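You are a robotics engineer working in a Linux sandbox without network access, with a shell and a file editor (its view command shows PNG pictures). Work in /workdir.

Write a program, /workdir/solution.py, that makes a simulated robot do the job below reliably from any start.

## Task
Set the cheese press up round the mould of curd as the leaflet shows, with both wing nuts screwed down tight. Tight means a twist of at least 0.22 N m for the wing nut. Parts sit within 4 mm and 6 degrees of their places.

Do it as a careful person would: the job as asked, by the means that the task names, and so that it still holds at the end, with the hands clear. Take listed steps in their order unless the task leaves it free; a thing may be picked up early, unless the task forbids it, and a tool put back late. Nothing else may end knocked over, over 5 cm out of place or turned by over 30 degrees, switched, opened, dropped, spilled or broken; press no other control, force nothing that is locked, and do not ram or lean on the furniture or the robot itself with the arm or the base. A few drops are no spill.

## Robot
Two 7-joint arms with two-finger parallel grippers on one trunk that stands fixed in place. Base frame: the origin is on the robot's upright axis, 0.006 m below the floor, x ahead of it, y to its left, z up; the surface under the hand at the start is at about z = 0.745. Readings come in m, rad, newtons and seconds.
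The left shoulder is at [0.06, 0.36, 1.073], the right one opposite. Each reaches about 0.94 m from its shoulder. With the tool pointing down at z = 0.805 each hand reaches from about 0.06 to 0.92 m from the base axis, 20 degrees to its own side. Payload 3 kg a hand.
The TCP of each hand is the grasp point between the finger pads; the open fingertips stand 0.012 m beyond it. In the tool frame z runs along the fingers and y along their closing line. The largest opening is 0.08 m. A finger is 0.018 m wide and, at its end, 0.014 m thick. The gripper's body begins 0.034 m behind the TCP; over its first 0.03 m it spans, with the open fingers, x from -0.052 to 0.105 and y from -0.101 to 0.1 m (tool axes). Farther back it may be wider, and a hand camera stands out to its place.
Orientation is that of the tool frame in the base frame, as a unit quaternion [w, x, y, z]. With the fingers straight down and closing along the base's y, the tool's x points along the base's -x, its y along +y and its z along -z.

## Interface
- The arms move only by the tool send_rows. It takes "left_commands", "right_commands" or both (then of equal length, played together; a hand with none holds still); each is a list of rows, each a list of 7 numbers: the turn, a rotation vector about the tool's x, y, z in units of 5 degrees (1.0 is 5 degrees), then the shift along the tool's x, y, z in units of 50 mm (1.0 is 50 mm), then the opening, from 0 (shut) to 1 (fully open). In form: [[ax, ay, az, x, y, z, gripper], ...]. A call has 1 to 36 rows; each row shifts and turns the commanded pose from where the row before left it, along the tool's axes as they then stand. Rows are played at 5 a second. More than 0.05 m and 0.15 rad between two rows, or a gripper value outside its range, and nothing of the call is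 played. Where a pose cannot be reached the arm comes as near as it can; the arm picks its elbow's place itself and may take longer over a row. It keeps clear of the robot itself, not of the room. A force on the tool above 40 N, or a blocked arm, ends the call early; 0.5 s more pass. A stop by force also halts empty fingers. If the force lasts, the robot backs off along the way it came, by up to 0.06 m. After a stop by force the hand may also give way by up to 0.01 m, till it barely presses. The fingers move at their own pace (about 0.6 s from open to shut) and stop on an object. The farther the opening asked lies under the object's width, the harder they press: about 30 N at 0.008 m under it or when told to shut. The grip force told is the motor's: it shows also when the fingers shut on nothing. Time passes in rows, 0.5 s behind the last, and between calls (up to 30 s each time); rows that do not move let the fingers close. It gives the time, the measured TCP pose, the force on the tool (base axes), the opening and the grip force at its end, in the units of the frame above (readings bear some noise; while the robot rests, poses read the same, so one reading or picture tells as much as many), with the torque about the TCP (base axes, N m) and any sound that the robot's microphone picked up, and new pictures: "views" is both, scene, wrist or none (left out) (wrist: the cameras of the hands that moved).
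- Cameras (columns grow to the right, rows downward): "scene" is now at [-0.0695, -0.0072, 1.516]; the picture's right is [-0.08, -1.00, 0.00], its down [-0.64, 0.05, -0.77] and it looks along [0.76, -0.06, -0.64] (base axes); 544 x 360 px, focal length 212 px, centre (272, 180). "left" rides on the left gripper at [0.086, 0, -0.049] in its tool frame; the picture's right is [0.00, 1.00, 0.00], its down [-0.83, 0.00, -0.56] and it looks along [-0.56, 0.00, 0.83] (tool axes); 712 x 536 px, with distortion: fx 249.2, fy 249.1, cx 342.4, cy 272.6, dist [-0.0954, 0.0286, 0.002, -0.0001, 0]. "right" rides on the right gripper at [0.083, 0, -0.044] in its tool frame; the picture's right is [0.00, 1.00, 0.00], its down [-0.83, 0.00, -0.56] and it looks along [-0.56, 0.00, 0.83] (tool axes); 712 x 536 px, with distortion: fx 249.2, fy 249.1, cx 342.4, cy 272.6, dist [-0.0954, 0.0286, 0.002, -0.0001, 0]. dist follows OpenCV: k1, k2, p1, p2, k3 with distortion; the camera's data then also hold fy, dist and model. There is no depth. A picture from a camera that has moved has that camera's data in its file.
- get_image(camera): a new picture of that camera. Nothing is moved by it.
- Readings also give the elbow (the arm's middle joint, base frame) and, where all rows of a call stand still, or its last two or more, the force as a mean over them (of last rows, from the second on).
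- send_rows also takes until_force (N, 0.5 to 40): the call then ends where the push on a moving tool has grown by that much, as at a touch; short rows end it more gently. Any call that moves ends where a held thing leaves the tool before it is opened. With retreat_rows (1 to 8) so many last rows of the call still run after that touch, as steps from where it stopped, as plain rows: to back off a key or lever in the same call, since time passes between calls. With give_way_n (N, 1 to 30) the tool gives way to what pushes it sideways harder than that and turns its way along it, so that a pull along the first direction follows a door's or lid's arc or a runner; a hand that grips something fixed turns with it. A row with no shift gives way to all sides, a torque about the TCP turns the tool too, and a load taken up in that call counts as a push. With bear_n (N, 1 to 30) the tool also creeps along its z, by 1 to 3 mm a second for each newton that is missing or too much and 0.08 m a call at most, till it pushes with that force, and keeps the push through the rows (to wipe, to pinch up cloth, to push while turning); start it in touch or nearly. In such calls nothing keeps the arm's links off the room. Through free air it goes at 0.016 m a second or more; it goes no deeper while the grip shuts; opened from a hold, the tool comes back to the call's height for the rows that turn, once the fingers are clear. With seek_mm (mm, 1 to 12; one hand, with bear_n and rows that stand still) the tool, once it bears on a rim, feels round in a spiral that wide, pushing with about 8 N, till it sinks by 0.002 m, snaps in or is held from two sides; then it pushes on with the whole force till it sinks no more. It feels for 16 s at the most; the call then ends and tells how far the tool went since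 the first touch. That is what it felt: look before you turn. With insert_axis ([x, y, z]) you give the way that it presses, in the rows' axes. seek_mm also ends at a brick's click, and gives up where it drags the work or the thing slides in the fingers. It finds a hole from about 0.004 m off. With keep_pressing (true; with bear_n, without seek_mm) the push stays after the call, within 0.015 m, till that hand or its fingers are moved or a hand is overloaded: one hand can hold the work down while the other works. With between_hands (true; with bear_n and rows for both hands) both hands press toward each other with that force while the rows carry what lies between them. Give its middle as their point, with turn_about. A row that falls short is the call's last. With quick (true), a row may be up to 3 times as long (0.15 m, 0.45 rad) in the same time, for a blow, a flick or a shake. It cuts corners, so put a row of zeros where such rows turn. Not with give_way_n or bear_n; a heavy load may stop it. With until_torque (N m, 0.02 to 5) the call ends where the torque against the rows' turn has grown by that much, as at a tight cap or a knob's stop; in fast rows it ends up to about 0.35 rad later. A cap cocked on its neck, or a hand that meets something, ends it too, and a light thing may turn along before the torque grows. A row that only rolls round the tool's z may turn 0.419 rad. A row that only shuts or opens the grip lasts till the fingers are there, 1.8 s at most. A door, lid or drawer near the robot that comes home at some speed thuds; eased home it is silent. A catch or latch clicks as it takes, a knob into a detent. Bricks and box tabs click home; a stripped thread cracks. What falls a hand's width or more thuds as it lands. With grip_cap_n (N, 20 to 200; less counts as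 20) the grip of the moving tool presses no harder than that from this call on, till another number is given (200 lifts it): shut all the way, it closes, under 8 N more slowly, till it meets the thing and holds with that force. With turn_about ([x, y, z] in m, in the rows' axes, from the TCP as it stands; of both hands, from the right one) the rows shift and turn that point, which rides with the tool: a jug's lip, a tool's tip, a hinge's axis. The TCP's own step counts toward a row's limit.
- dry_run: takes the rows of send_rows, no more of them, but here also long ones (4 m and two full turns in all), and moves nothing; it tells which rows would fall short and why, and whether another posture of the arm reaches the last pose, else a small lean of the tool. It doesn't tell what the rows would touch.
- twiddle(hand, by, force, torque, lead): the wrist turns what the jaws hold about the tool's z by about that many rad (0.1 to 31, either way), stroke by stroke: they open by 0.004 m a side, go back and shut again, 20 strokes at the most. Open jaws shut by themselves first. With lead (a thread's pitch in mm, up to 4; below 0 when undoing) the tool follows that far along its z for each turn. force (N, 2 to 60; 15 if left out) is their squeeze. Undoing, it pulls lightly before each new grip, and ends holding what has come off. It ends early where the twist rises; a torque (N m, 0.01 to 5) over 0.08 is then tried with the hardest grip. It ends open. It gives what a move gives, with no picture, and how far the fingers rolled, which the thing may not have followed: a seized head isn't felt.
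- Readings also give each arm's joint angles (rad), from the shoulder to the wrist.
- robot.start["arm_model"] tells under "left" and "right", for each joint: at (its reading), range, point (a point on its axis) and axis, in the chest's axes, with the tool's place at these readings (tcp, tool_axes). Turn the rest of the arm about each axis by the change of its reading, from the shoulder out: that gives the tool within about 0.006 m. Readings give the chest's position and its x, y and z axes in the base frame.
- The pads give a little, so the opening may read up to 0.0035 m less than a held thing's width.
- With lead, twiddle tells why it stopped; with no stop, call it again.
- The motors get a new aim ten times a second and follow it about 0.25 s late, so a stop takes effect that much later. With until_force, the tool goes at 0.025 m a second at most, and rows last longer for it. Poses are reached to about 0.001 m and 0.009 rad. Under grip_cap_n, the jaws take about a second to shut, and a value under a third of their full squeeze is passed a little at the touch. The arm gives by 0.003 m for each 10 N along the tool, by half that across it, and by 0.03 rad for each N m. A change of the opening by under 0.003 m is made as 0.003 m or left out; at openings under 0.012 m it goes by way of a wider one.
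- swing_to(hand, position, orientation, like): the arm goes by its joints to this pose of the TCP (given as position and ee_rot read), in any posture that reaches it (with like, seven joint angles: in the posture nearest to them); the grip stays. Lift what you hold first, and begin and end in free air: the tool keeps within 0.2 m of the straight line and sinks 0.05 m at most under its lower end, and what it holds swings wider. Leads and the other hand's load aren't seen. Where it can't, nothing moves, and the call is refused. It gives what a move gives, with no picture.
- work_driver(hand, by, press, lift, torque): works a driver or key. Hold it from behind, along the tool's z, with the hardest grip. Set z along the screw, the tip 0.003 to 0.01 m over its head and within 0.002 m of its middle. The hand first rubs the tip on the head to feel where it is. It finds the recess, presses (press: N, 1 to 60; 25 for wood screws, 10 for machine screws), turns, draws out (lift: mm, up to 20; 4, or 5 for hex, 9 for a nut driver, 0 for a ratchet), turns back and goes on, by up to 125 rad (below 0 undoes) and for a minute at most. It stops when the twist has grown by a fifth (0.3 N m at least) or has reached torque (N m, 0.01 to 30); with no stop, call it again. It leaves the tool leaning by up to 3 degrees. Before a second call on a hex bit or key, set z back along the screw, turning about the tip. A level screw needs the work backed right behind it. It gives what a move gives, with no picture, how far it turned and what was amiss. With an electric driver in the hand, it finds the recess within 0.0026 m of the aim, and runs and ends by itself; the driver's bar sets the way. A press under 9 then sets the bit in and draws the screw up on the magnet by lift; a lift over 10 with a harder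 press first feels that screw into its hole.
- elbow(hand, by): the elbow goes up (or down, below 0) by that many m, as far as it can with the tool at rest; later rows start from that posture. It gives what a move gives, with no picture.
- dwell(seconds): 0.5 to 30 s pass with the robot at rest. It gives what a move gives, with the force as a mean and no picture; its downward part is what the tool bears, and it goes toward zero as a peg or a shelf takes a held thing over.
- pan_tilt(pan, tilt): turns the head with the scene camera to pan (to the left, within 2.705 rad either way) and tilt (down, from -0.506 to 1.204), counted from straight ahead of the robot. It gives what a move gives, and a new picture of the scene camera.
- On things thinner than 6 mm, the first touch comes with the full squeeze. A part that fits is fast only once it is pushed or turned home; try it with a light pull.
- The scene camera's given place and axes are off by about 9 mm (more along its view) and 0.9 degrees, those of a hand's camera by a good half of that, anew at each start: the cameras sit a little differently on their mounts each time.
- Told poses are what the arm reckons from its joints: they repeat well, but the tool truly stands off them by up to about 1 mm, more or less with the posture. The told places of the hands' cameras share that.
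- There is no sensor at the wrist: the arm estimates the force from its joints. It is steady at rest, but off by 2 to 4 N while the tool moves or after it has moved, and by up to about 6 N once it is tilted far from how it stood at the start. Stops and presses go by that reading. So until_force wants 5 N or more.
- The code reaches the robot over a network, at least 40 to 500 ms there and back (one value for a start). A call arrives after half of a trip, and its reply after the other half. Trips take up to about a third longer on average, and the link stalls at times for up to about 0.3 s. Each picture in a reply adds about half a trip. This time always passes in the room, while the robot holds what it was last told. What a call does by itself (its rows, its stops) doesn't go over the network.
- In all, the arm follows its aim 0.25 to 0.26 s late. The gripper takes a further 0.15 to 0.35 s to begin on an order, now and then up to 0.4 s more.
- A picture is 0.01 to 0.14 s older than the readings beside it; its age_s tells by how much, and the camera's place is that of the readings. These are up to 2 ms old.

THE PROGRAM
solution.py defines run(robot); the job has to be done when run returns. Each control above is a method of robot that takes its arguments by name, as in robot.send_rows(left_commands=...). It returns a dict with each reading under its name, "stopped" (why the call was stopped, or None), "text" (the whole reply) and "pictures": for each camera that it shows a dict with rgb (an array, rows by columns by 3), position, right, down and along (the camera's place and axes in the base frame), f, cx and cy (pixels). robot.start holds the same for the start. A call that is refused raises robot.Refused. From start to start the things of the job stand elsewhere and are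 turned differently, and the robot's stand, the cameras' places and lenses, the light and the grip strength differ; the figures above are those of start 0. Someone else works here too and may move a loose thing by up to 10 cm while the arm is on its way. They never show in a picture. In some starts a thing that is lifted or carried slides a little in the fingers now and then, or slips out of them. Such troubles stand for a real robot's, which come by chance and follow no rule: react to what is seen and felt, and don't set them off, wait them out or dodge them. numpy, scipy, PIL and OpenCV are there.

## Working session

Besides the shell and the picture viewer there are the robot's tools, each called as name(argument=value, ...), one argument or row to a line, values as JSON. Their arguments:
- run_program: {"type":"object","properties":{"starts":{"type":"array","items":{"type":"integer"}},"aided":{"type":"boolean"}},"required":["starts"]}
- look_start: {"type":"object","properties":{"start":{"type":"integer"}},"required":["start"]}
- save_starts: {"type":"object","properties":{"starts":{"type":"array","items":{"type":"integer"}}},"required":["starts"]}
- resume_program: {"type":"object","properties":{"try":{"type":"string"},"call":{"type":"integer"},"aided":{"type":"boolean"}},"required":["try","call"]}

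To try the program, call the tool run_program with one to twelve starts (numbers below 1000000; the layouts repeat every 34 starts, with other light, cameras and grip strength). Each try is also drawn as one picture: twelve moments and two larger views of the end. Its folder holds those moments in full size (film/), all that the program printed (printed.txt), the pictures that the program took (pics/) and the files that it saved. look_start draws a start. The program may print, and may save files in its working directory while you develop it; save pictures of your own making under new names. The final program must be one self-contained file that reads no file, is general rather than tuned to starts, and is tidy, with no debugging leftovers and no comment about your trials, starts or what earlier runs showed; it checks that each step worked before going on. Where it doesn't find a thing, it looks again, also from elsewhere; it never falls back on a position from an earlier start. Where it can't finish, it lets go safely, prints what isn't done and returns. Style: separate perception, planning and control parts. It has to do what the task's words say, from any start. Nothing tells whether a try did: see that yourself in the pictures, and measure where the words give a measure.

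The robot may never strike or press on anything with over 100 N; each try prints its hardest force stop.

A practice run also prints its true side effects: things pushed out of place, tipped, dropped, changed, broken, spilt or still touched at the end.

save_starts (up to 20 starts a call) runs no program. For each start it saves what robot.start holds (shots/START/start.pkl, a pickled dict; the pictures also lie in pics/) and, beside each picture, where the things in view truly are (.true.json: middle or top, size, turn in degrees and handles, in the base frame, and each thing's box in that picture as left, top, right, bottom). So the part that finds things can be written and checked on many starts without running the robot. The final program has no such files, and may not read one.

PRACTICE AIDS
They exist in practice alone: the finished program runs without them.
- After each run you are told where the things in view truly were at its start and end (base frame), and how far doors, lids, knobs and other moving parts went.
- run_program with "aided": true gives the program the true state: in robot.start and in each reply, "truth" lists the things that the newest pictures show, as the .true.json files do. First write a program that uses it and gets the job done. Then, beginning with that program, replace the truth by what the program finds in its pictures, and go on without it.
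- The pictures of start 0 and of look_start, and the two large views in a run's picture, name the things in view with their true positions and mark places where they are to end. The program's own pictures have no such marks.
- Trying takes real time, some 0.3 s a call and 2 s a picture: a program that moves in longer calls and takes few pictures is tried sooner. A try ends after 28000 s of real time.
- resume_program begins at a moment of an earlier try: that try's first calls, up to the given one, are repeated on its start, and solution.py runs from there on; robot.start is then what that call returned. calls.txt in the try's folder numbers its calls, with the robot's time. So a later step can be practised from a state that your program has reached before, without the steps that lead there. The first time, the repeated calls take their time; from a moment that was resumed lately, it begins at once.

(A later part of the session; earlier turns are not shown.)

```bash
cd /workdir && cat src/c_vision.py
```

```text
# =====================================================================================
# Perception
# =====================================================================================

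ROUGH_TABLE = 0.74  # the table's height, to within some 0.015

# Mean and spread of brightness, of red over green and of green over blue: all as logarithms,
# and against the grey table top in the same picture.
COLOURS = {
    "table": ((-0.05, 0.0, 0.0), (0.22, 0.04, 0.045)),
    "wood": ((0.20, 0.24, 0.35), (0.50, 0.12, 0.17)),
    "oak": ((-0.05, 0.31, 0.53), (0.45, 0.12, 0.20)),
    "walnut": ((-0.56, 0.31, 0.24), (0.35, 0.14, 0.13)),
    "white": ((0.52, 0.06, 0.08), (0.30, 0.07, 0.09)),
    "cream": ((0.33, 0.05, 0.16), (0.35, 0.08, 0.16)),
    "blue": ((0.0, -0.30, -0.37), (0.60, 0.16, 0.16)),
    "orange": ((0.08, 0.55, 0.60), (0.50, 0.17, 0.40)),
    "green": ((-0.50, -0.58, 0.46), (0.70, 0.35, 0.22)),
    "steel": ((0.25, 0.05, 0.05), (0.55, 0.09, 0.14)),
    "brass": ((-0.35, 0.27, 0.98), (0.70, 0.16, 0.24)),
    "red": ((-0.28, 0.94, 0.16), (0.45, 0.32, 0.25)),
}


def sample(image, pixels):
    """The image's values at any array of pixel places."""
    places = pixels.reshape(-1, 2).astype(np.float32)
    padded = np.pad(places, ((0, 1024 - len(places) % 1024), (0, 0))).reshape(-1, 1024, 2)
    values = cv2.remap(image, padded, None, cv2.INTER_LINEAR, borderMode=cv2.BORDER_REPLICATE)
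    tail = image.shape[2:]
    return values.reshape(-1, *tail)[:len(places)].reshape(*pixels.shape[:-1], *tail)


def blurred(image, sigma):
    return cv2.GaussianBlur(image, (0, 0), sigma)


def hand_shape(gap):
    """What a hand hides from its own camera."""
    solids = [Box((0.044, 0.21, 0.08), (0, 0, -0.073))]
    for side in (-1, 1):
        solids += [Box((0.018, 0.0145, 0.019), (0, side * (gap / 2 + 0.0072), 0.003)),
                   Box((0.021, 0.020, 0.036), (0, side * (gap / 2 + 0.017), -0.021))]
    return Shape("hand", solids)


@dataclass
class Mount:
    """What is peculiar to a hand's camera."""

    error: Pose  # how it truly sits, in the frame that the robot tells for it
    grey: np.ndarray = None  # the tint that it gives the table


class View:
    """A picture of a hand's camera, with the pose and the opening of that hand."""

    def __init__(self, picture, mount, tool, gap):
        self.picture, self.mount, self.hand = picture, mount, Thing(hand_shape(gap), tool)
        axes = np.array([picture["right"], picture["down"], picture["along"]]).T
        self.told = Pose(picture["position"], spin(rotvec(axes)))
        self.focal = np.array([picture["f"], picture.get("fy", picture["f"])])
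        self.centre = np.array([picture["cx"], picture["cy"]])
        self.lens = np.array(picture.get("dist", np.zeros(5)))
        self.size = np.array(picture["rgb"].shape[1::-1])
        self.load = None  # what the hand holds, where that hides things

    @property
    def eye(self):
        return self.told @ self.mount.error

    @cached_property
    def light(self):
        return blurred((self.picture["rgb"].astype(np.float32) / 255) ** 1.5, 0.7)

    @cached_property
    def tints(self):
        """The picture's brightness, red over green, and green over blue, as logarithms."""
        mixing = np.array([[1 / 3, 1, 0], [1 / 3, -1, 1], [1 / 3, 0, -1]], np.float32)
        return np.log(blurred(self.picture["rgb"].astype(np.float32), 0.8) + 10) @ mixing

    def table_tints(self):
        points = lattice(0.78 + span(0.24, 0.025), span(0.55, 0.025), [ROUGH_TABLE])
        return sample(self.tints, self.project(points[self.shows(points)]))

    @cached_property
    def grey(self):
        """The table's tint in this picture, whose exposure differs a little from the others'."""
        seen = np.vstack([self.table_tints(), np.tile(self.mount.grey, (15, 1))])
        return np.median(seen[norm((seen - self.mount.grey) / COLOURS["table"][1]) < 1.5], axis=0)

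    @cached_property
    def grain(self):
        """For each pixel, the doubled direction across an edge there; near zero if there is none."""
        logs = blurred(np.log(self.light + 0.02), 0.8)
        gx, gy = (cv2.Sobel(logs, -1, *order, scale=1 / 8) for order in ((1, 0), (0, 1)))
        xx, xy, yy = ((a * b).sum(-1) for a, b in ((gx, gx), (gx, gy), (gy, gy)))
        return blurred(np.dstack([xx - yy, 2 * xy]) / (xx + yy + 0.005)[..., None], 0.8)

    def project(self, points):
        """Pixel places; points behind the camera go far outside the picture."""
        q = self.eye.inner(points)
        x, y = (np.clip(q[..., i] / np.maximum(q[..., 2], 1e-6), -3, 3) for i in (0, 1))
        k1, k2, p1, p2, k3 = self.lens
        r = x * x + y * y
        stretch = 1 + r * (k1 + r * (k2 + r * k3)) + 2 * (p1 * y + p2 * x)
        return np.stack([x * stretch + p2 * r, y * stretch + p1 * r], -1) * self.focal + self.centre

    def rays(self, pixels):
        """Directions in the camera's own axes."""
        plain = ((pixels - self.centre) / self.focal)[:, None]
        plain = cv2.undistortPointsIter(plain, np.eye(3), self.lens, None, None, (3, 40, 1e-9))[:, 0]
        return unit(np.c_[plain, np.ones(len(plain))])

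    def shows(self, points, things=()):
        """Which of the points are in the picture, and hidden neither by the hand nor by things."""
        eye = self.eye.p
        shown = (abs(self.project(points) - self.size / 2) < self.size / 2 - 6).all(-1)
        sight = unit(points - eye)
        for thing in filter(None, (self.hand, self.load, *things)):
            to = thing.middle - eye
            near = shown & (to @ to - (sight @ to) ** 2 < thing.shape.extent ** 2)
            if near.any():
                shown[near] = ~(thing.hides(eye, points[near], 0.0008, 0.98, coloured=False)
                                | thing.hides(eye, points[near], -0.0005, 0.98, coloured=True))
        return shown

    def across(self, points, tangents):
        """The pixel places of edge points, and the directions across the edges there."""
        pixels = self.project(points)
        return pixels, unit(self.project(points + 1e-4 * tangents) - pixels)[:, ::-1] * [1, -1]

    def outline(self, thing, others=(), pixels=4):
        """Points and tangents of the thing's edges that should show."""
        eye = thing.pose.inner(self.eye.p)
        points, tangents = thing.shape.outline(eye, pixels * norm(eye) / self.focal[0])
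        points, tangents = thing.pose.outer(points), tangents @ thing.pose.R.T
        shown = self.shows(points, others)
        return points[shown], tangents[shown]

    def nearest_edges(self, points, tangents, reach):
        """For each edge point: the edge in the picture within reach, its normal, its clarity."""
        pixels, normals = self.across(points, tangents)
        steps = span(reach + 1, 0.5)
        light = sample(self.light, pixels[:, None] + steps[:, None] * normals[:, None])
        slope = norm((light[:, 2:] - light[:, :-2]) / (light.mean(1, keepdims=True) + 0.02))
        before, here, after, steps = slope[:, :-2], slope[:, 1:-1], slope[:, 2:], steps[2:-2]
        peaks = here * (here >= before) * (here > after)
        best = (np.sqrt(peaks) * (1 - 0.5 * (steps / reach) ** 2)).argmax(1)
        at = np.arange(len(best)), best
        offset = 0.25 * (after - before)[at] / np.maximum((2 * here - before - after)[at], 1e-6)
        found = pixels + (steps[best] + offset.clip(-0.5, 0.5))[:, None] * normals
        return found, normals, np.clip((peaks[at] - 0.03) / 0.12, 0, 1)

    def likeness(self, points, colour):
        """From 0 to 1: how like that colour the points look."""
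        tints = sample(self.tints, self.project(points)) - self.grey
        like, bare = (np.exp(-0.5 * norm((tints - mean) / spread) ** 2)
                      for mean, spread in (COLOURS[colour], COLOURS["table"]))
        return like if colour == "steel" else like * (1 - bare)


# Edges of a finger, in mm: along the tool's x, outwards from the pad's face, along the tool's z.
FINGER_EDGES = np.array([
    [(8.7, 1.0, 9.6), (8.7, 9.4, 9.6)], [(8.7, 9.4, 9.6), (8.7, 14.2, 9.6)],
    [(8.7, 14.2, 9.6), (8.7, 14.3, -4.0)], [(8.7, 9.4, 9.6), (8.7, 9.5, -8.4)],
    [(8.7, 7.5, -6.5), (-8.7, 7.7, -6.4)], [(-8.7, 7.0, -5.9), (-8.7, 0.5, -5.7)],
    [(8.7, 14.3, -4.0), (10.4, 26.6, -25.1)], [(-8.7, 7.7, -6.4), (-10.3, 17.1, -22.3)],
]) / 1000


def matched_rays(views):
    """For each pair of views, the rays to features of the room that both show."""
    features = []
    for view in views:
        grey = cv2.cvtColor(view.picture["rgb"], cv2.COLOR_RGB2GRAY)
        above_fingers = int(view.project(view.hand.pose.outer((0, 0, 0.024)))[1])
        keys, marks = cv2.SIFT_create(contrastThreshold=0.015).detectAndCompute(
            grey[:above_fingers], None)
        if len(keys) > 10:
            features.append((view, view.rays(np.array([key.pt for key in keys]) - 0.25),
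                             np.sqrt(marks / marks.sum(1, keepdims=True))))
    for (a, rays_a, marks_a), (b, rays_b, marks_b) in itertools.combinations(features, 2):
        pairs = np.array([(best.queryIdx, best.trainIdx)
                          for best, second in cv2.BFMatcher().knnMatch(marks_a, marks_b, k=2)
                          if best.distance < 0.8 * second.distance])
        if len(pairs) > 5 and norm(a.told.p - b.told.p) > 0.03:
            yield a, b, rays_a[pairs[:, 0]], rays_b[pairs[:, 1]]


def commonest_tint(views):
    seen = np.vstack([view.table_tints() for view in views])[::len(views)]
    company = norm((seen[:, None] - seen) / COLOURS["table"][1]) < 1
    return np.median(seen[company[company.sum(1).argmax()]], axis=0)


def calibrate(views):
    """Find how a camera sits, from views with the hand wide open. Returns how well it fits.

    Rays to the same feature have to meet, and the fingers have to show where they are.
    """
    mount, matches = views[0].mount, list(matched_rays(views))
    mount.grey = commonest_tint(views)
    mean = np.mean([view.picture["rgb"] for view in views], axis=0)
    still = View({**views[0].picture, "rgb": mean}, mount, Pose(), 0.08)
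    places = [view.hand.pose.inverse() @ view.told for view in views]
    still.told = Pose(np.mean([place.p for place in places], axis=0),
                      Rotation.from_matrix([place.R for place in places]).mean().as_matrix())
    points, tangents = joined([segment(*((edge + [0, 0.04, 0]) * [1, side, 1]), 0.0015, 0.15)
                               for edge in FINGER_EDGES for side in (-1, 1)])

    def ray_gaps(error):
        mount.error, gaps = Pose(error[:3], spin(error[3:])), [np.zeros(1)]
        for a, b, rays_a, rays_b in matches:
            rays_a, rays_b, line = rays_a @ a.eye.R.T, rays_b @ b.eye.R.T, b.eye.p - a.eye.p
            plane_a, plane_b = np.cross(line, rays_a), np.cross(line, rays_b)
            gaps.append((plane_a * rays_b).sum(1) / np.hypot(norm(plane_a), norm(plane_b)))
        return np.concatenate(gaps) * still.focal[0]

    def solve(error, limit, reach=None):
        good = abs(ray_gaps(error)) < limit
        found, normals, clarity = still.nearest_edges(points, tangents, reach or 1)

        def misfit(trial):
            gaps = ray_gaps(trial)[good]
            edges = ((still.project(points) - found) * normals).sum(1) * clarity * bool(reach)
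            return np.r_[gaps, 0.5 * edges, trial / 0.05]

        return least_squares(misfit, error, loss="cauchy", f_scale=limit / 4, x_scale=0.01).x

    error = solve(solve(np.zeros(6), 12), 4)
    mount.error = Pose(R=spin(error[3:]))
    shifts = lattice(span(0.012, 0.0008), span(0.012, 0.0008), span(0.024, 0.0012))
    error[:3] = shifts[edge_votes(still, points, tangents, -shifts @ still.told.R.T).argmax()]
    for reach in (4, 2, 1.5):
        error = solve(error, 2, reach)
    mount.error = Pose(error[:3], spin(error[3:]))
    return edge_votes(still, points, tangents, np.zeros((1, 3)))[0] / len(points)


def edge_votes(view, points, tangents, shifts):
    """For each shift, about how many of the edge points then lie on edges of their direction."""
    nx, ny = view.across(points, tangents)[1].T
    doubled = np.stack([nx * nx - ny * ny, 2 * nx * ny], -1)
    batches = np.array_split(shifts, len(shifts) // 2000 + 1)
    return np.concatenate([(sample(view.grain, view.project(points + batch[:, None])) * doubled)
                           .sum((1, 2)) for batch in batches])


def search(guesses, views, shifts, others=()):
    """Of the guessed things, each shifted in all the given ways, the one whose edges fit best."""
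    results = []
    for guess in guesses:
        outlines = [view.outline(guess, others, 6) for view in views]
        votes = sum(edge_votes(view, *outline, shifts) for view, outline in zip(views, outlines))
        votes /= sum(len(points) for points, _ in outlines) + 10
        results.append((votes.max(), guess.at(guess.pose + shifts[votes.argmax()])))
    return max(results, key=first)[1]


# How far a fit may shift a thing (m) and turn it (degrees), along and about three axes.
ON_ITS_SUPPORT = (0.01, 0.01, 0, 0, 0, 10)
ABOUT_LEVEL = (0.01, 0.01, 0.0003, 0, 0, 10)
UPRIGHT = (0.01, 0.01, 0.005, 0, 0, 10)


def fit(thing, views, freedom, others=(), axes=np.eye(3), pivot=None, reaches=(4, 3, 2, 1.5, 1.5)):
    """The thing, moved so that its edges lie on those in the views."""
    scale = np.r_[freedom[:3], np.radians(freedom[3:])]
    pivot = thing.middle if pivot is None else pivot
    change, moved = np.zeros(6), thing
    for reach in reaches:
        rows = []
        for view in views:
            points, tangents = view.outline(moved, others, 3)
            found, normals, clarity = view.nearest_edges(points, tangents, reach)
            pixels = view.project(points)
            nudges = [*axes.T, *(np.cross(axis, points - pivot) for axis in axes.T)]
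            effects = [((view.project(points + 1e-5 * nudge) - pixels) * normals).sum(1) / 1e-5
                       for nudge in nudges]
            rows.append((np.transpose(effects) * scale, ((found - pixels) * normals).sum(1), clarity))
        effects, gaps, clarity = joined(rows)
        step = np.zeros(6)
        for tolerance in reach * np.array([1, 0.5, 0.35, 0.35]):
            weighted = effects.T * clarity / (1 + ((gaps - effects @ step) / tolerance) ** 2)
            step = np.linalg.solve(weighted @ effects + np.eye(6), weighted @ gaps - change)
        change += step
        shift, twist = (change * scale).reshape(2, 3) @ axes.T
        moved = thing.at(thing.pose.turned(spin(twist), pivot) + shift)
    return moved


def evidence(thing, views, others=()):
    """How well edges and colour bear out that the thing is there: about 1 if it is."""
    votes, edges, likes = 0.0, 4, [np.zeros(1)]
    for view in views:
        points, tangents = view.outline(thing, others)
        votes += edge_votes(view, points, tangents, np.zeros((1, 3)))[0]
        edges += len(points)
        core = thing.pose.outer(thing.shape.core)
        likes.append(view.likeness(core[view.shows(core, others)], thing.shape.mark.colour))
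    colour = np.interp(np.concatenate(likes).mean(), [0, 0.25, 0.7], [0, 0.9, 1.05])
    return max(votes / edges, 0) / thing.shape.crispness * colour
```

```bash
cd /workdir && cat src/d_scene.py
```

```text
def settle(guess, views, others, slack, freedom=ON_ITS_SUPPORT, swing=180):
    """The best fit of a thing within slack of a guess, and turned by up to swing."""
    shape = guess.shape
    if not shape.period and abs(guess.pose.R[2, 2]) > 0.9:
        swing = 0
    step = max(0.001, slack / 6)
    turns = span(min(swing, 6 if shape.extent > 0.1 else 180), np.degrees(2 * step / shape.extent))
    guesses = [guess.at(guess.pose.turned(turn(Z, by), guess.middle)) for by in turns]
    shifts = lattice(span(slack, step), span(slack, step), span(slack * bool(freedom[2]), 2 * step))
    return fit(search(guesses, views, shifts, others), views, freedom, others)


def best_views(thing, views, others, count=4):
    """The views that show the most of a thing from nearest."""
    def worth(view):
        core = thing.pose.outer(thing.shape.core)
        return view.shows(core, others).mean() / norm(view.eye.p - thing.middle)

    return sorted(views, key=worth)[-count:]


class HoldWatch:
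    """Follows how a part lies between the pads, where it may slide and swivel."""

    def __init__(self, shape, hold, view):
        """The first view is taken while the part still stands, so that its height is known."""
        self.shape = shape
        self.hold = self.fitted(hold, view, (0.001, 0, 0, 0, 0, 0))[1]

    def fitted(self, hold, view, freedom):
        """(Evidence, hold) of the best fit near a hold."""
        tool = view.hand.pose
        seen = fit(Thing(self.shape, tool @ hold), [view], freedom, (), tool.R,
                   tool.outer(PAD_MIDDLE * Z))
        return evidence(seen, [view]), tool.inverse() @ seen.pose

    def update(self, view):
        """The hold as this view shows it."""
        tool = view.hand.pose
        held = Thing(self.shape, tool @ self.hold)
        swivels = span(min(24, 1.5 / self.shape.extent), min(6, 0.1 / self.shape.extent))
        guesses = [held.at(tool @ self.hold.turned(turn(Y, by), PAD_MIDDLE * Z)) for by in swivels]
        shifts = lattice(span(0.012, 0.001), [0], span(0.012, 0.001)) @ tool.R.T
        starts = self.hold, tool.inverse() @ search(guesses, [view], shifts).pose
        sureness, hold = max((self.fitted(start, view, (0.002, 0, 0.002, 0, 4, 0)) for start in starts),
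                             key=first)
        if sureness > 1.15 * evidence(held, [view]) + 0.05:
            self.hold = hold
        return self.hold


# What there is to find, how many of it, and how far above the table it stands; large things first.
LARGE_THINGS = [(shape, 1, 0.0) for shape in
                (BASE, LEAFLET, BOARD, TRAY, MOULD, TOP_BAR, PRESSURE_BAR, FOLLOWER, PUSHER)]
FITTINGS = [(PIN, 1, BOARD_TOP), (SPRING, 2, BOARD_TOP), (WASHER, 2, PEDESTAL_TOP),
            (NUT, 2, BOARD_TOP)]
CONVINCING = 0.55


class Scene:
    """What is known of the table and the things on it."""

    CELL = 0.004
    XS, YS = np.arange(0.44, 1.16, CELL), span(0.68, CELL)

    def __init__(self, table):
        self.table, self.things = table, []
        self.bounds = None

    def all(self, shape):
        return [thing for thing in self.things if thing.shape is shape]

    @property
    def base(self):
        return self.all(BASE)[0]

    def others(self, *excepted):
        return [thing for thing in self.things if thing not in excepted]

    def on_table(self, thing):
        return (np.clip(thing.pose.p, *self.bounds) == thing.pose.p)[:2].all()

    def table_spots(self):
        return lattice(self.XS[::10], self.YS[::10], [self.table])

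    def seated(self, step):
        """The part that is at this step's place, if there is one."""
        place = step.place(self.base.pose)
        for thing in self.all(step.shape):
            off = thing.pose.p - place.p
            if norm(flat(off)) < 0.006 and abs(off[2]) < 0.012 and thing.pose.tilt < 6:
                return thing
        return None

    def loose(self, shape):
        seated = [self.seated(step) for step in STEPS]
        return [thing for thing in self.all(shape) if thing not in seated]

    def move(self, thing, pose):
        """Give a thing a new pose. The base and the board take along what stands on them."""
        riders = []
        if thing.shape in (BASE, BOARD):
            pose = min(same_looks(thing.shape, pose), key=thing.pose.angle_to)
            riders = [other for other in self.others(thing)
                      if thing.distance(flat(other.pose.p) + (self.table + 0.004) * Z) < 0]
        change = pose @ thing.pose.inverse()
        for moved in (thing, *riders):
            moved.pose = change @ moved.pose

    def take_stock(self, inventory, views, holder=None):
        """Find what is still missing of an inventory; on the holder, if one is given.

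        The base tells the table's height. Returns the names of what is not found.
        """
        for shape, count, level in inventory:
            if len(self.all(shape)) == count:
                continue
            model = Thing(shape, Pose((self.table + level) * Z))
            freedom = UPRIGHT if shape is BASE else ON_ITS_SUPPORT
            for sureness, thing in self.sightings(model, views, self.things, freedom, holder):
                apart = all(other.distance(thing.middle) > 0.002 for other in self.things)
                if sureness > CONVINCING and apart and len(self.all(shape)) < count:
                    if shape is BASE:
                        thing.pose = fit(Thing(IRONWORK, thing.pose), views, UPRIGHT).pose
                    self.add(thing)
        return [shape.name for shape, count, _ in inventory if len(self.all(shape)) < count]

    def add(self, thing):
        self.things.append(thing)
        if thing.shape is BASE:
            thing.pose = standing(thing.pose.p, wrap(thing.pose.yaw + 90, 180) - 90)
            self.table = thing.pose.p[2]
        if thing.shape in STANDS:
            self.things.append(Thing(STANDS[thing.shape], thing.pose))

    def stake_out(self):
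        """Trust the table, and the room over it, only a little beyond the things that it bears."""
        skin = np.vstack([thing.skin for thing in self.things])
        self.bounds = skin.min(0) + [0.05, -0.1, 0], skin.max(0)
        self.things.append(Thing(FENCE, Pose((0.8, skin[:, 1].min() - 0.24, self.table))))

    def refresh(self, views, lost=None):
        """Look for each thing where it was, and elsewhere if it is not there.

        The lost thing may have fallen. Returns whether that one was found.
        """
        found = True
        for thing in sorted(self.things, key=lambda thing: thing is lost):
            if thing.shape.mark.colour and (thing is lost or thing in self.loose(thing.shape)):
                sureness, sighted = self.relocate(thing, views, lost)
                if sureness > CONVINCING:
                    self.move(thing, sighted.pose)
                elif thing is lost:
                    found = False
        return found

    def relocate(self, thing, views, lost):
        others = self.others(thing, lost)
        near = best_views(thing, views, others)
        there = settle(thing, near, others, 0.008, swing=20)
        found = [(evidence(there, near, others) + 0.1, there)]
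        if found[0][0] < 0.75 or thing is lost:
            model = thing.at(Pose(thing.pose.p[2] * Z))
            found += self.sightings(model, views, others)
        return max(found, key=first)

    def spots_like(self, model, views, others, holder, count=8):
        """Poses at which colour suggests a thing like the model, which stands over the origin."""
        mark = model.pose.outer(model.shape.mark.skin(0.01))
        points = lattice(self.XS, self.YS, [mark[:, 2].mean()])
        total, seen = np.zeros(len(points)), np.zeros(len(points))
        wanted = np.flatnonzero(holder.distance(flat(points) + holder.middle[2] * Z) < 0.01
                                if holder else points[:, 0])
        for view in views:
            shown = wanted[view.shows(points[wanted], others)]
            total[shown] += np.minimum(view.likeness(points[shown], model.shape.mark.colour), 0.6)
            seen[shown] += 1
        like = (total / (seen + 0.5)).reshape(len(self.XS), -1).astype(np.float32)
        half, found = int(norm(mark[:, :2]).max() / self.CELL) + 6, []
        period = model.shape.period if abs(model.pose.R[2, 2]) > 0.9 else 360
        for yaw in np.arange(0, period or 1, min(30, 180 / half)):
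            corners = (mark @ turn(Z, yaw).T)[:, 1::-1] / self.CELL + half
            inside = np.zeros((2 * half + 1, 2 * half + 1), np.float32)
            cv2.fillConvexPoly(inside, cv2.convexHull(np.round(corners).astype(np.int32)), 1)
            around = cv2.dilate(inside, np.ones((7, 7))) - inside
            score = cv2.filter2D(like, -1, inside / inside.sum() - 0.7 * around / around.sum())
            peaks = np.flatnonzero((score == cv2.dilate(score, np.ones((7, 7)))) & (score > 0.03))
            found += [(score.flat[i], flat(points[i]), yaw) for i in peaks]
        chosen = []
        for _, point, yaw in sorted(found, key=first, reverse=True):
            if len(chosen) < count and all(norm(point - pose.p) > 0.02 for pose in chosen):
                chosen.append(standing(point, yaw))
        return [pose @ model.pose for pose in chosen]

    def sightings(self, model, views, others, freedom=ON_ITS_SUPPORT, holder=None):
        """(Evidence, thing) for the places where a thing like the model seems to be."""
        found = []
        for pose in self.spots_like(model, views, others, holder):
            guess = model.at(pose)
            thing = settle(guess, best_views(guess, views, others), others, 0.014, freedom)
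            found.append((evidence(thing, best_views(thing, views, others), others), thing))
        return sorted(found, key=first, reverse=True)
```

```bash
cd /workdir && cat src/e_planning.py
```

```text
# =====================================================================================
# Planning
# =====================================================================================

DOWN = np.diag([-1.0, 1.0, -1.0])
WIDE_OPEN = 0.08
BARRED = 100  # the cost of what can't be done
DRAG_STEP = 0.02
ROOMY = 0.03  # more clearance than this is of no further use


def tool_pose(point, twist, pointing=-Z):
    """With no twist, the hand's camera is on the side towards the robot."""
    return Pose(point, aligning(-Z, pointing) @ turn(Z, twist) @ DOWN)


def twist_of(pose):
    return bearing(-aligning(pose.R[:, 2], -Z) @ pose.R[:, 0])


def beads(a, b, radius):
    """Spheres (x, y, z, radius) strung from a to b."""
    a, b = np.array([*a, radius]), np.array([*b, radius])
    count = int(norm(b - a) / radius) + 1
    return a + (b - a) * (np.arange(count + 1) / count)[:, None]


HAND = np.vstack(
    [beads((s * x, -y, z), (s * x, y, z), radius) for s in (-1, 1)
     for x, y, z, radius in ((0.011, 0.093, -0.043, 0.009), (0.010, 0.088, -0.066, 0.015),
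                             (0.015, 0.085, -0.095, 0.018))]
    + [beads((0, -0.03, -0.044), (0, 0.03, -0.044), 0.01),
       beads((-0.038, 0, -0.061), (-0.038, 0, -0.073), 0.019),
       beads((0.088, 0, -0.065), (0.099, 0, -0.068), 0.021),
       beads((0.035, 0, -0.097), (0.08, 0, -0.075), 0.007),
       beads((0, -0.045, -0.14), (0, 0.045, -0.14), 0.047)])
FINGER = np.vstack([beads((x, 0.005, 0.007), (x, 0.0095, 0.007), 0.005) for x in (-0.004, 0.004)]
                   + [beads((0, 0.008, -0.002), (0, 0.018, -0.024), 0.009)])


def finger_beads(gap):
    one = FINGER + [0, gap / 2, 0, 0]
    return np.vstack([one, one * [1, -1, 1, 1]])


def carried(pose, spheres):
    return np.c_[pose.outer(spheres[:, :3]), spheres[:, 3]]


def dots(points):
    return np.c_[points, np.zeros(len(points))]


def clearance(spheres, things, floor=-np.inf):
    """The least distance from the spheres to the things and to a level floor, up to ROOMY."""
    least = min(ROOMY, (spheres[:, 2] - spheres[:, 3]).min() - floor)
    for thing in things:
        reach = thing.shape.extent + least + spheres[:, 3]
        near = spheres[norm(spheres[:, :3] - thing.middle) < reach]
        if len(near):
            least = min(least, (thing.distance(near[:, :3]) - near[:, 3]).min())
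    return least


class Limb:
    """What an arm reaches, and the room that it takes up, with its elbow up."""

    UPPER_ARM, FOREARM, STRETCH, ROLL = 0.3266, 0.3928, 0.715, 156

    def __init__(self, side, shoulder):
        self.side, self.shoulder = side, shoulder  # side is 1 on the left, -1 on the right

    def wrist(self, pose):
        """The last joint's hub, and the direction from there to the wrist's centre."""
        axis = pose.R[:, 2]
        hub = pose.p - 0.207 * axis
        back = self.shoulder - hub
        return hub, unit(back - (back @ axis) * axis)

    def roll(self, pose):
        """How far the last joint stands from the middle of its range."""
        back = self.wrist(pose)[1] @ pose.R
        return wrap(bearing(back) + 45 * self.side)

    def strain(self, pose):
        """Zero for an easy pose, more towards the joints' limits, BARRED beyond them."""
        hub, back = self.wrist(pose)
        line = hub + 0.088 * back - self.shoulder
        swing = angle_between(cross(back, pose.R[:, 2]), cross(line, Z))
        spare = np.array([(self.STRETCH - norm(line)) / 0.02, (norm(line) - 0.3) / 0.05,
                          (self.ROLL - abs(self.roll(pose))) / 30, (65 - swing) / 30])
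        return np.maximum(1 - spare, 0).sum() + BARRED * (spare.min() < 0)

    def body(self, pose):
        """Spheres round the forearm, the wrist and the hand, without the fingers."""
        hub, back = self.wrist(pose)
        wrist = hub + 0.088 * back
        line, across = wrist - self.shoulder, cross(back, pose.R[:, 2])
        along = (self.UPPER_ARM ** 2 - self.FOREARM ** 2 + line @ line) / (2 * norm(line))
        line = unit(line)
        rise = np.sqrt(max(self.UPPER_ARM ** 2 - along ** 2, 0)) * unit(Z - line[2] * line)
        elbow = self.shoulder + along * line + rise
        fork = wrist + 0.075 * self.side * across
        return np.vstack([carried(pose, HAND), beads(hub, wrist, 0.066), beads(wrist, elbow, 0.07),
                          beads(fork, (wrist + elbow) / 2, 0.068)])

    def between(self, a, b, step=0.015, degrees=6.0):
        """Poses on from a to b, twisting the way round that the last joint allows."""
        twists = [twist_of(a), twist_of(b)]
        swing = bearing(b.p - self.shoulder) - bearing(a.p - self.shoulder)
        about = self.roll(b) - self.roll(a) + swing
        by = about + wrap(twists[1] - twists[0] - about)
        lean = angle_between(a.R[:, 2], b.R[:, 2])
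        count = int(max(norm(b.p - a.p) / step, (abs(by) + lean) / degrees)) + 1
        for share in np.arange(1, count + 1) / count:
            yield tool_pose(a.p + share * (b.p - a.p), twists[0] + share * by,
                            unit(a.R[:, 2] + share * (b.R[:, 2] - a.R[:, 2])))


@dataclass(frozen=True)
class Handling:
    """How a part is taken."""

    width: float  # between the pads
    gap: float  # the opening to come and go with
    level: float  # of the pads' middle above the part's foot
    floor: float  # the fingertips stay this far above its foot
    lift: float  # that brings it clear of its peg
    spots: tuple = ((0.0, 0.0),)  # for the pads, seen from above; they close along the part's y
    leans: tuple = (0, 15, 30, 45)
    slack: float = 0.003  # it may be let go this far above its seat
    cants: tuple = (0,)


HANDLING = {
    TRAY: Handling(0.004, 0.020, 0.017, 0.009, 0.02, ((0, 0.060), (0, -0.060)), (0, 15, 30)),
    MOULD: Handling(0.0035, 0.024, 0.070, 0.0, 0.02, ((0, 0.0435), (0, -0.0435))),
    FOLLOWER: Handling(0.022, 0.040, 0.023, 0.013, 0.02),
    PUSHER: Handling(0.040, 0.060, 0.045, 0.0, 0.02),
    PRESSURE_BAR: Handling(0.036, 0.052, 0.011, 0.003, 0.02, ((-0.047, 0), (-0.054, 0)), (0, 10)),
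    TOP_BAR: Handling(0.036, 0.052, 0.010, 0.003, 0.02, ((0, 0), (-0.025, 0), (-0.05, 0)),
                      (0, 10, 20)),
    SPRING: Handling(0.0186, 0.034, 0.038, 0.0, 0.04),
    WASHER: Handling(0.022, 0.036, 0.003, -0.008, 0.025, slack=0.011),
    NUT: Handling(0.017, 0.030, 0.009, 0.002, 0.025, leans=(0, 10, 20, 30)),
    PIN: Handling(0.016, 0.034, 0.075, 0.0, 0.04),
}
BAR_BY_ITS_END = replace(HANDLING[TOP_BAR], leans=(0, 18, 28, 38), cants=(0, 6),
                         spots=((-0.097, 0), (0.097, 0)))


@dataclass(frozen=True)
class Grasp:
    """A way to take a part."""

    spot: tuple
    lean: float  # about the closing line
    cant: float  # of the closing line, which adds to the reach
    facing: np.ndarray  # the axes that the part is reckoned to have

    def on(self, thing):
        """The tool's pose for this grasp of the thing as it now lies."""
        rules, axis = HANDLING[thing.shape], thing.pose.R[:, 2]
        frame = Pose(thing.pose.p, aligning(self.facing[:, 2], axis) @ self.facing)
        if thing.shape.period:
            frame = min(same_looks(thing.shape, thing.pose), key=frame.angle_to)
        cant = turn(X, self.cant * np.sign(frame.R[0, 1]))
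        pads = frame @ Pose((*self.spot, rules.level), cant @ DOWN @ turn(Y, self.lean))
        tips = pads.p[2] - abs(pads.R[2]) @ [0.009, rules.gap / 2 + 0.014, 0.007]
        floor = thing.skin[:, 2].min() + (rules.floor if axis[2] > 0.9 else 0.002)
        return pads @ Pose(-PAD_MIDDLE * Z) + max(floor - tips, 0) * Z


@dataclass
class Seat:
    """Where a part belongs, and from how far above it has to be let down."""

    pose: Pose
    entry: float


@dataclass
class Transfer:
    limb: Limb
    grasp: Grasp
    seat: Seat
    cost: float


@dataclass
class Drag:
    bar: Thing
    limb: Limb
    press: Pose  # of the tool, in the bar's frame
    track: list  # the bar's poses
    cost: float


class Planner:
    """Chooses arms, grasps and ways among the things of a scene."""

    def __init__(self, scene, limbs):
        self.scene, self.limbs = scene, limbs

    def column_cost(self, limb, pose, rise, gap, thing):
        """How awkward it is to come straight down to this pose, at a thing, and to leave it."""
        strain = max(limb.strain(pose), limb.strain(pose + rise * Z))
        if strain >= BARRED:
            return strain + 20
        steps = np.linspace(0, rise, int(rise / 0.026) + 2)[:, None, None] * [0, 0, 1, 0]
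        others = self.scene.others(thing)
        body = clearance(np.vstack(limb.body(pose) + steps), others, self.scene.table)
        cost = strain + 3 * (1 - body / ROOMY) ** 2
        if body < 0.002:
            return BARRED + cost
        beside = [t for t in others if t.distance(pose.p + 0.012 * pose.R[:, 2]) > 0.003]
        fingers = clearance(np.vstack(carried(pose, finger_beads(gap)) + steps), beside)
        return cost + max(1 - fingers / 0.01, 0) + BARRED * (fingers < 0.001)

    def pick_cost(self, limb, thing, grasp):
        pose = grasp.on(thing)
        cost = self.column_cost(limb, pose, 0.05, HANDLING[thing.shape].gap, thing)
        if cost < BARRED and clearance(carried(pose, HAND), [thing]) < 0.003:
            return BARRED
        return cost + abs(limb.roll(pose)) / 400

    def placing(self, limb, thing, hold, seat):
        """The cost and the tool's pose for seating a part that has this pose in the hand."""
        options = []
        for place in same_looks(thing.shape, seat.pose):
            pose = place @ hold.inverse()
            cost = self.column_cost(limb, pose, seat.entry + 0.02, HANDLING[thing.shape].gap, thing)
            options.append((cost + abs(limb.roll(pose)) / 400, pose))
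        return min(options, key=first)

    def styles(self, rules):
        """Arms and grasps to take a part with, the most upright first."""
        leans = sorted({s * lean for lean in rules.leans for s in (-1, 1)}, key=abs)
        for lean, cant, spot, limb in itertools.product(leans, rules.cants, rules.spots, self.limbs):
            yield limb, Grasp(spot, lean, cant, np.eye(3))

    def transfer(self, thing, seat, rules=None):
        """The best way to take a part so that the same grasp seats it, or None."""
        best = Transfer(None, None, seat, BARRED)
        for limb, style in self.styles(rules or HANDLING[thing.shape]):
            cost = abs(style.lean) / 20 + style.cant / 10 + 10 * abs(style.spot[0])
            if cost >= best.cost:
                continue
            grasps = [replace(style, facing=pose.R) for pose in same_looks(thing.shape, thing.pose)]
            cost, grasp = min(((cost + self.pick_cost(limb, thing, g), g) for g in grasps), key=first)
            if cost < best.cost:
                cost += self.placing(limb, thing, grasp.on(thing).inverse() @ thing.pose, seat)[0]
                if cost < best.cost:
                    best = Transfer(limb, grasp, seat, cost)
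        return best if best.limb else None

    def handy_test(self, thing, seat=None):
        """A test of whether the part, standing at some pose, would be easy to take to the seat.

        With no seat: whether it would be easy to lift by one of its ends.
        """
        rules = replace(HANDLING[thing.shape], leans=(0, 10)) if seat else BAR_BY_ITS_END
        upright, grasps = thing.at(Pose()), []
        for limb, style in self.styles(rules):
            pose = style.on(upright)
            if not seat or self.placing(limb, thing, pose.inverse(), seat)[0] < 3:
                grasps += [(limb, look @ pose) for look in same_looks(thing.shape, Pose())]
        limit = 0.8 if seat else 1.6
        return lambda place: any(
            self.column_cost(limb, place @ pose, 0.05, rules.gap + 0.01, thing) < limit
            for limb, pose in grasps)

    def free_places(self, thing):
        """Poses in which the table has room for the thing, the nearest first."""
        others, yaws = self.scene.others(thing), range(0, thing.shape.period or 1, 30)
        places = [standing(point, yaw) for point in self.scene.table_spots() for yaw in yaws]
        places.sort(key=lambda place: norm(place.p - thing.pose.p))
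        return (place for place in places if self.scene.on_table(thing.at(place))
                and clearance(dots(thing.at(place).skin), others) >= ROOMY)

    def relay(self, thing, seat):
        """A transfer to a free place on the table from which the part is easy to take; or None."""
        places = filter(self.handy_test(thing, seat), self.free_places(thing))
        rules = BAR_BY_ITS_END if thing.shape in BARS else None
        plans = (self.transfer(thing, Seat(place, 0.0), rules)
                 for place in itertools.islice(places, 300 if rules else 30))
        return cheapest(itertools.islice(filter(None, plans), 5))

    def room_test(self, limb, now, gap, load):
        """A measure of the room round the arm, the hand and its load at any pose of the tool."""
        things, extras = self.scene.others(load), finger_beads(gap)
        if load:
            extras = np.vstack([extras, dots(now.inner(load.skin))])
        return lambda pose: clearance(np.vstack([limb.body(pose), carried(pose, extras)]), things,
                                      self.scene.table)

    def side_view(self, limb, now, hover, gap, load=None):
        """A pose near the hovering one from which the camera sees its target another way."""
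        room, level = self.room_test(limb, now, gap, load), turn(Z, twist_of(hover))
        for rise, shift in itertools.product(
                (0.015, 0.04, 0.08), ((0.06, 0.025), (0.06, -0.025), (0.03, 0.04), (0.03, -0.04),
                                      (0, 0.05), (0, -0.05), (-0.02, 0.05), (-0.02, -0.05))):
            pose = hover + level @ (*shift, rise)
            if limb.strain(pose) < BARRED and room(pose) > 0.012:
                return pose
        return hover

    def route(self, limb, start, goal, gap, load=None):
        """The corners of a free way from start to goal, or None. A load is carried low."""
        room = self.room_test(limb, start, gap, load)
        ends = [(end.p, room(end) - 0.002) for end in (start, goal)]

        def free(pose):
            wanted = min(0.016, *(have + 0.3 * max(norm(pose.p - p) - 0.06, 0) for p, have in ends))
            reached = limb.strain(pose) < BARRED or norm(pose.p - start.p) < 0.03
            return reached and room(pose) >= wanted

        for vias in self.detours(limb, start, goal, 4 if load else 0):
            if all(map(free, vias)):
                legs = list(zip([start] + vias, vias + [goal]))
                if all(free(pose) for leg in legs for pose in limb.between(*leg)):
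                    return vias + [goal]
        return None

    def detours(self, limb, start, goal, height_cost):
        """Pairs of poses to pass through, the cheapest first."""
        yield []
        straight = [start, *limb.between(start, goal)]
        low, high = min(start.p[2], goal.p[2]), self.scene.table + 0.42
        dice, count = np.random.default_rng(0), 1200
        shares = np.sort(dice.uniform(-0.4, 1.4, (2, count, 2)).clip(0, 1))
        points = start.p + shares[0, ..., None] * (goal.p - start.p)
        points += dice.normal(0, 0.09, (count, 2, 3)) * (dice.random((count, 2, 1)) < 0.6)
        points[..., 2] = low + (high - low) * dice.random((count, 1)) ** 1.5
        points[..., 2] = np.maximum(points[..., 2], [start.p[2], goal.p[2]])
        cost = (norm(points[:, 0] - start.p) + norm(points[:, 1] - points[:, 0])
                + norm(goal.p - points[:, 1]) + height_cost * points[..., 2].max(1))
        for i in np.argsort(cost):
            yield [Pose(point, straight[round(share * (len(straight) - 1))].R)
                   for point, share in zip(points[i], shares[1, i])]

    def track(self, limb, bar, along, goal):
        """The poses of a bar that an arm draws by one point till it meets a goal; [] if it can't."""
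        others = self.scene.others(bar)
        margin = min(0.005, clearance(dots(bar.skin), others) - 0.001)
        order, seen = itertools.count(), set()
        queue = [(0, next(order), [bar.pose])]
        while queue and len(seen) < 2500:
            spent, _, poses = heapq.heappop(queue)
            slid = bar.at(poses[-1])
            cell = (*np.round(slid.pose.p[:2] / [0.007, 0.016]), round(slid.pose.yaw / 6))
            if cell in seen or not self.scene.on_table(slid):
                continue
            room = clearance(dots(slid.skin), others)
            if room < margin:
                continue
            seen.add(cell)
            if len(poses) > 1 and goal(slid.pose):
                return poses
            point = slid.pose.outer(along * X)
            for pull in (DRAG_STEP * heading(way) for way in range(0, 360, 15)):
                homewards = slid.pose.R @ pull @ unit(flat(limb.shoulder - point)) / DRAG_STEP
                if homewards > -0.5 and pull[0] * np.sign(along) > -0.4 * DRAG_STEP:
                    trailing = along * pull[1] / (along ** 2 + 0.08 ** 2)
                    pose = slid.pose.turned(spin(trailing * Z), point) + slid.pose.R @ pull
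                    effort = 1 + 4 * abs(trailing) + 3 * max(-homewards, 0) + (room < 0.012)
                    heapq.heappush(queue, (spent + effort, next(order), poses + [pose]))
        return []

    def press(self, limb, bar, along, track):
        """The drag by shut fingertips that takes a bar the farthest and safest along a track."""
        others, point = self.scene.others(bar), bar.pose.outer((along, 0, bar.shape.height))

        def drag_for(choice):
            lean, inwards, twist = choice
            away = bearing(point - limb.shoulder) - limb.side * inwards
            pose = tool_pose(point, away + twist, turn(Z, away) @ turn(Y, -lean) @ -Z)
            pose += pose.R @ (np.clip(10 * pose.R[2], -1, 1) * [0.009, 0.014, 0.012])
            press, rooms = bar.pose.inverse() @ pose, []
            for pose in (pose + 0.025 * Z, *(place @ press for place in track)):
                strain = limb.strain(pose)
                room = 0 if strain > BARRED else clearance(limb.body(pose), others, self.scene.table)
                rooms.append(room - 0.002 * strain)
                if rooms[-1] < 0.002:
                    break
            kept = [room for room in rooms if room >= 0.002]
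            cost, left = BARRED + 10 * (3 - len(kept)), len(track) + 1 - len(kept)
            if len(kept) > 2:
                cost = 3 * bool(left) + left + len(kept) / 10 + 4 * (1 - min(kept) / ROOMY) ** 2
            cost += lean / 200 - np.tanh(min(rooms[-1], 0) / ROOMY) + strain % BARRED / 10
            return Drag(bar, limb, press, track[:len(kept) - 1], cost)

        best = differential_evolution(lambda choice: drag_for(choice).cost,
                                      [(5, 58), (-20, 100), (-90, 270)],
                                      maxiter=25, popsize=12, tol=0, seed=0, polish=False)
        return drag_for(best.x)

    def drag(self, bar, goal):
        """A way to slide a bar to, or at least towards, a pose that meets a goal; or None."""
        drags = []
        for limb, along in itertools.product(self.limbs, (-0.083, 0, 0.083)):
            if norm(flat(bar.pose.outer(along * X) - limb.shoulder)) < 0.94:
                track = self.track(limb, bar, along, goal)
                drags.append(track and self.press(limb, bar, along, track))
        return cheapest(drags)

    def shift(self, thing, seat):
        """The drag or the relay that brings an awkwardly placed part nearer to hand; or None."""
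        if thing.shape not in BARS:
            return self.relay(thing, seat)
        drag = self.drag(thing, self.handy_test(thing, seat))
        if drag and drag.cost < 2.5:
            return drag
        return (self.relay(thing, seat)
                or cheapest([drag, self.drag(thing, self.handy_test(thing))])
                or self.make_way(thing))

    def make_way(self, bar):
        """A drag that takes the other bar well away from this one; or None."""
        others = [thing for shape in BARS for thing in self.scene.loose(shape) if thing is not bar]
        return cheapest(self.drag(other, lambda pose: norm(pose.p - bar.pose.p) > 0.42)
                        for other in others if norm(other.pose.p - bar.pose.p) < 0.40)


def cheapest(plans):
    return min((plan for plan in plans if plan and plan.cost < BARRED), key=lambda plan: plan.cost,
               default=None)


def survey_poses(limb, round_number):
    """Poses high above the table from which a hand's camera sees it all; others in each round."""
    shift = 0.03 * min(round_number, 1) * heading(100.0 * round_number)
    return [tool_pose((x, limb.side * y, ROUGH_TABLE + z) + shift, limb.side * twist)
            for x, y, z, twist in ((0.60, 0.36, 0.34, 0), (0.75, 0.32, 0.33, 20),
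                                   (0.70, 0.24, 0.33, -110), (0.72, 0.12, 0.33, -25),
                                   (0.63, 0.04, 0.34, -70))]


def rest_pose(limb, middle):
    """Out of the other arm's way, beside the middle of the work."""
    return tool_pose((0.50, middle + limb.side * 0.44, ROUGH_TABLE + 0.36), -20 * limb.side)
```

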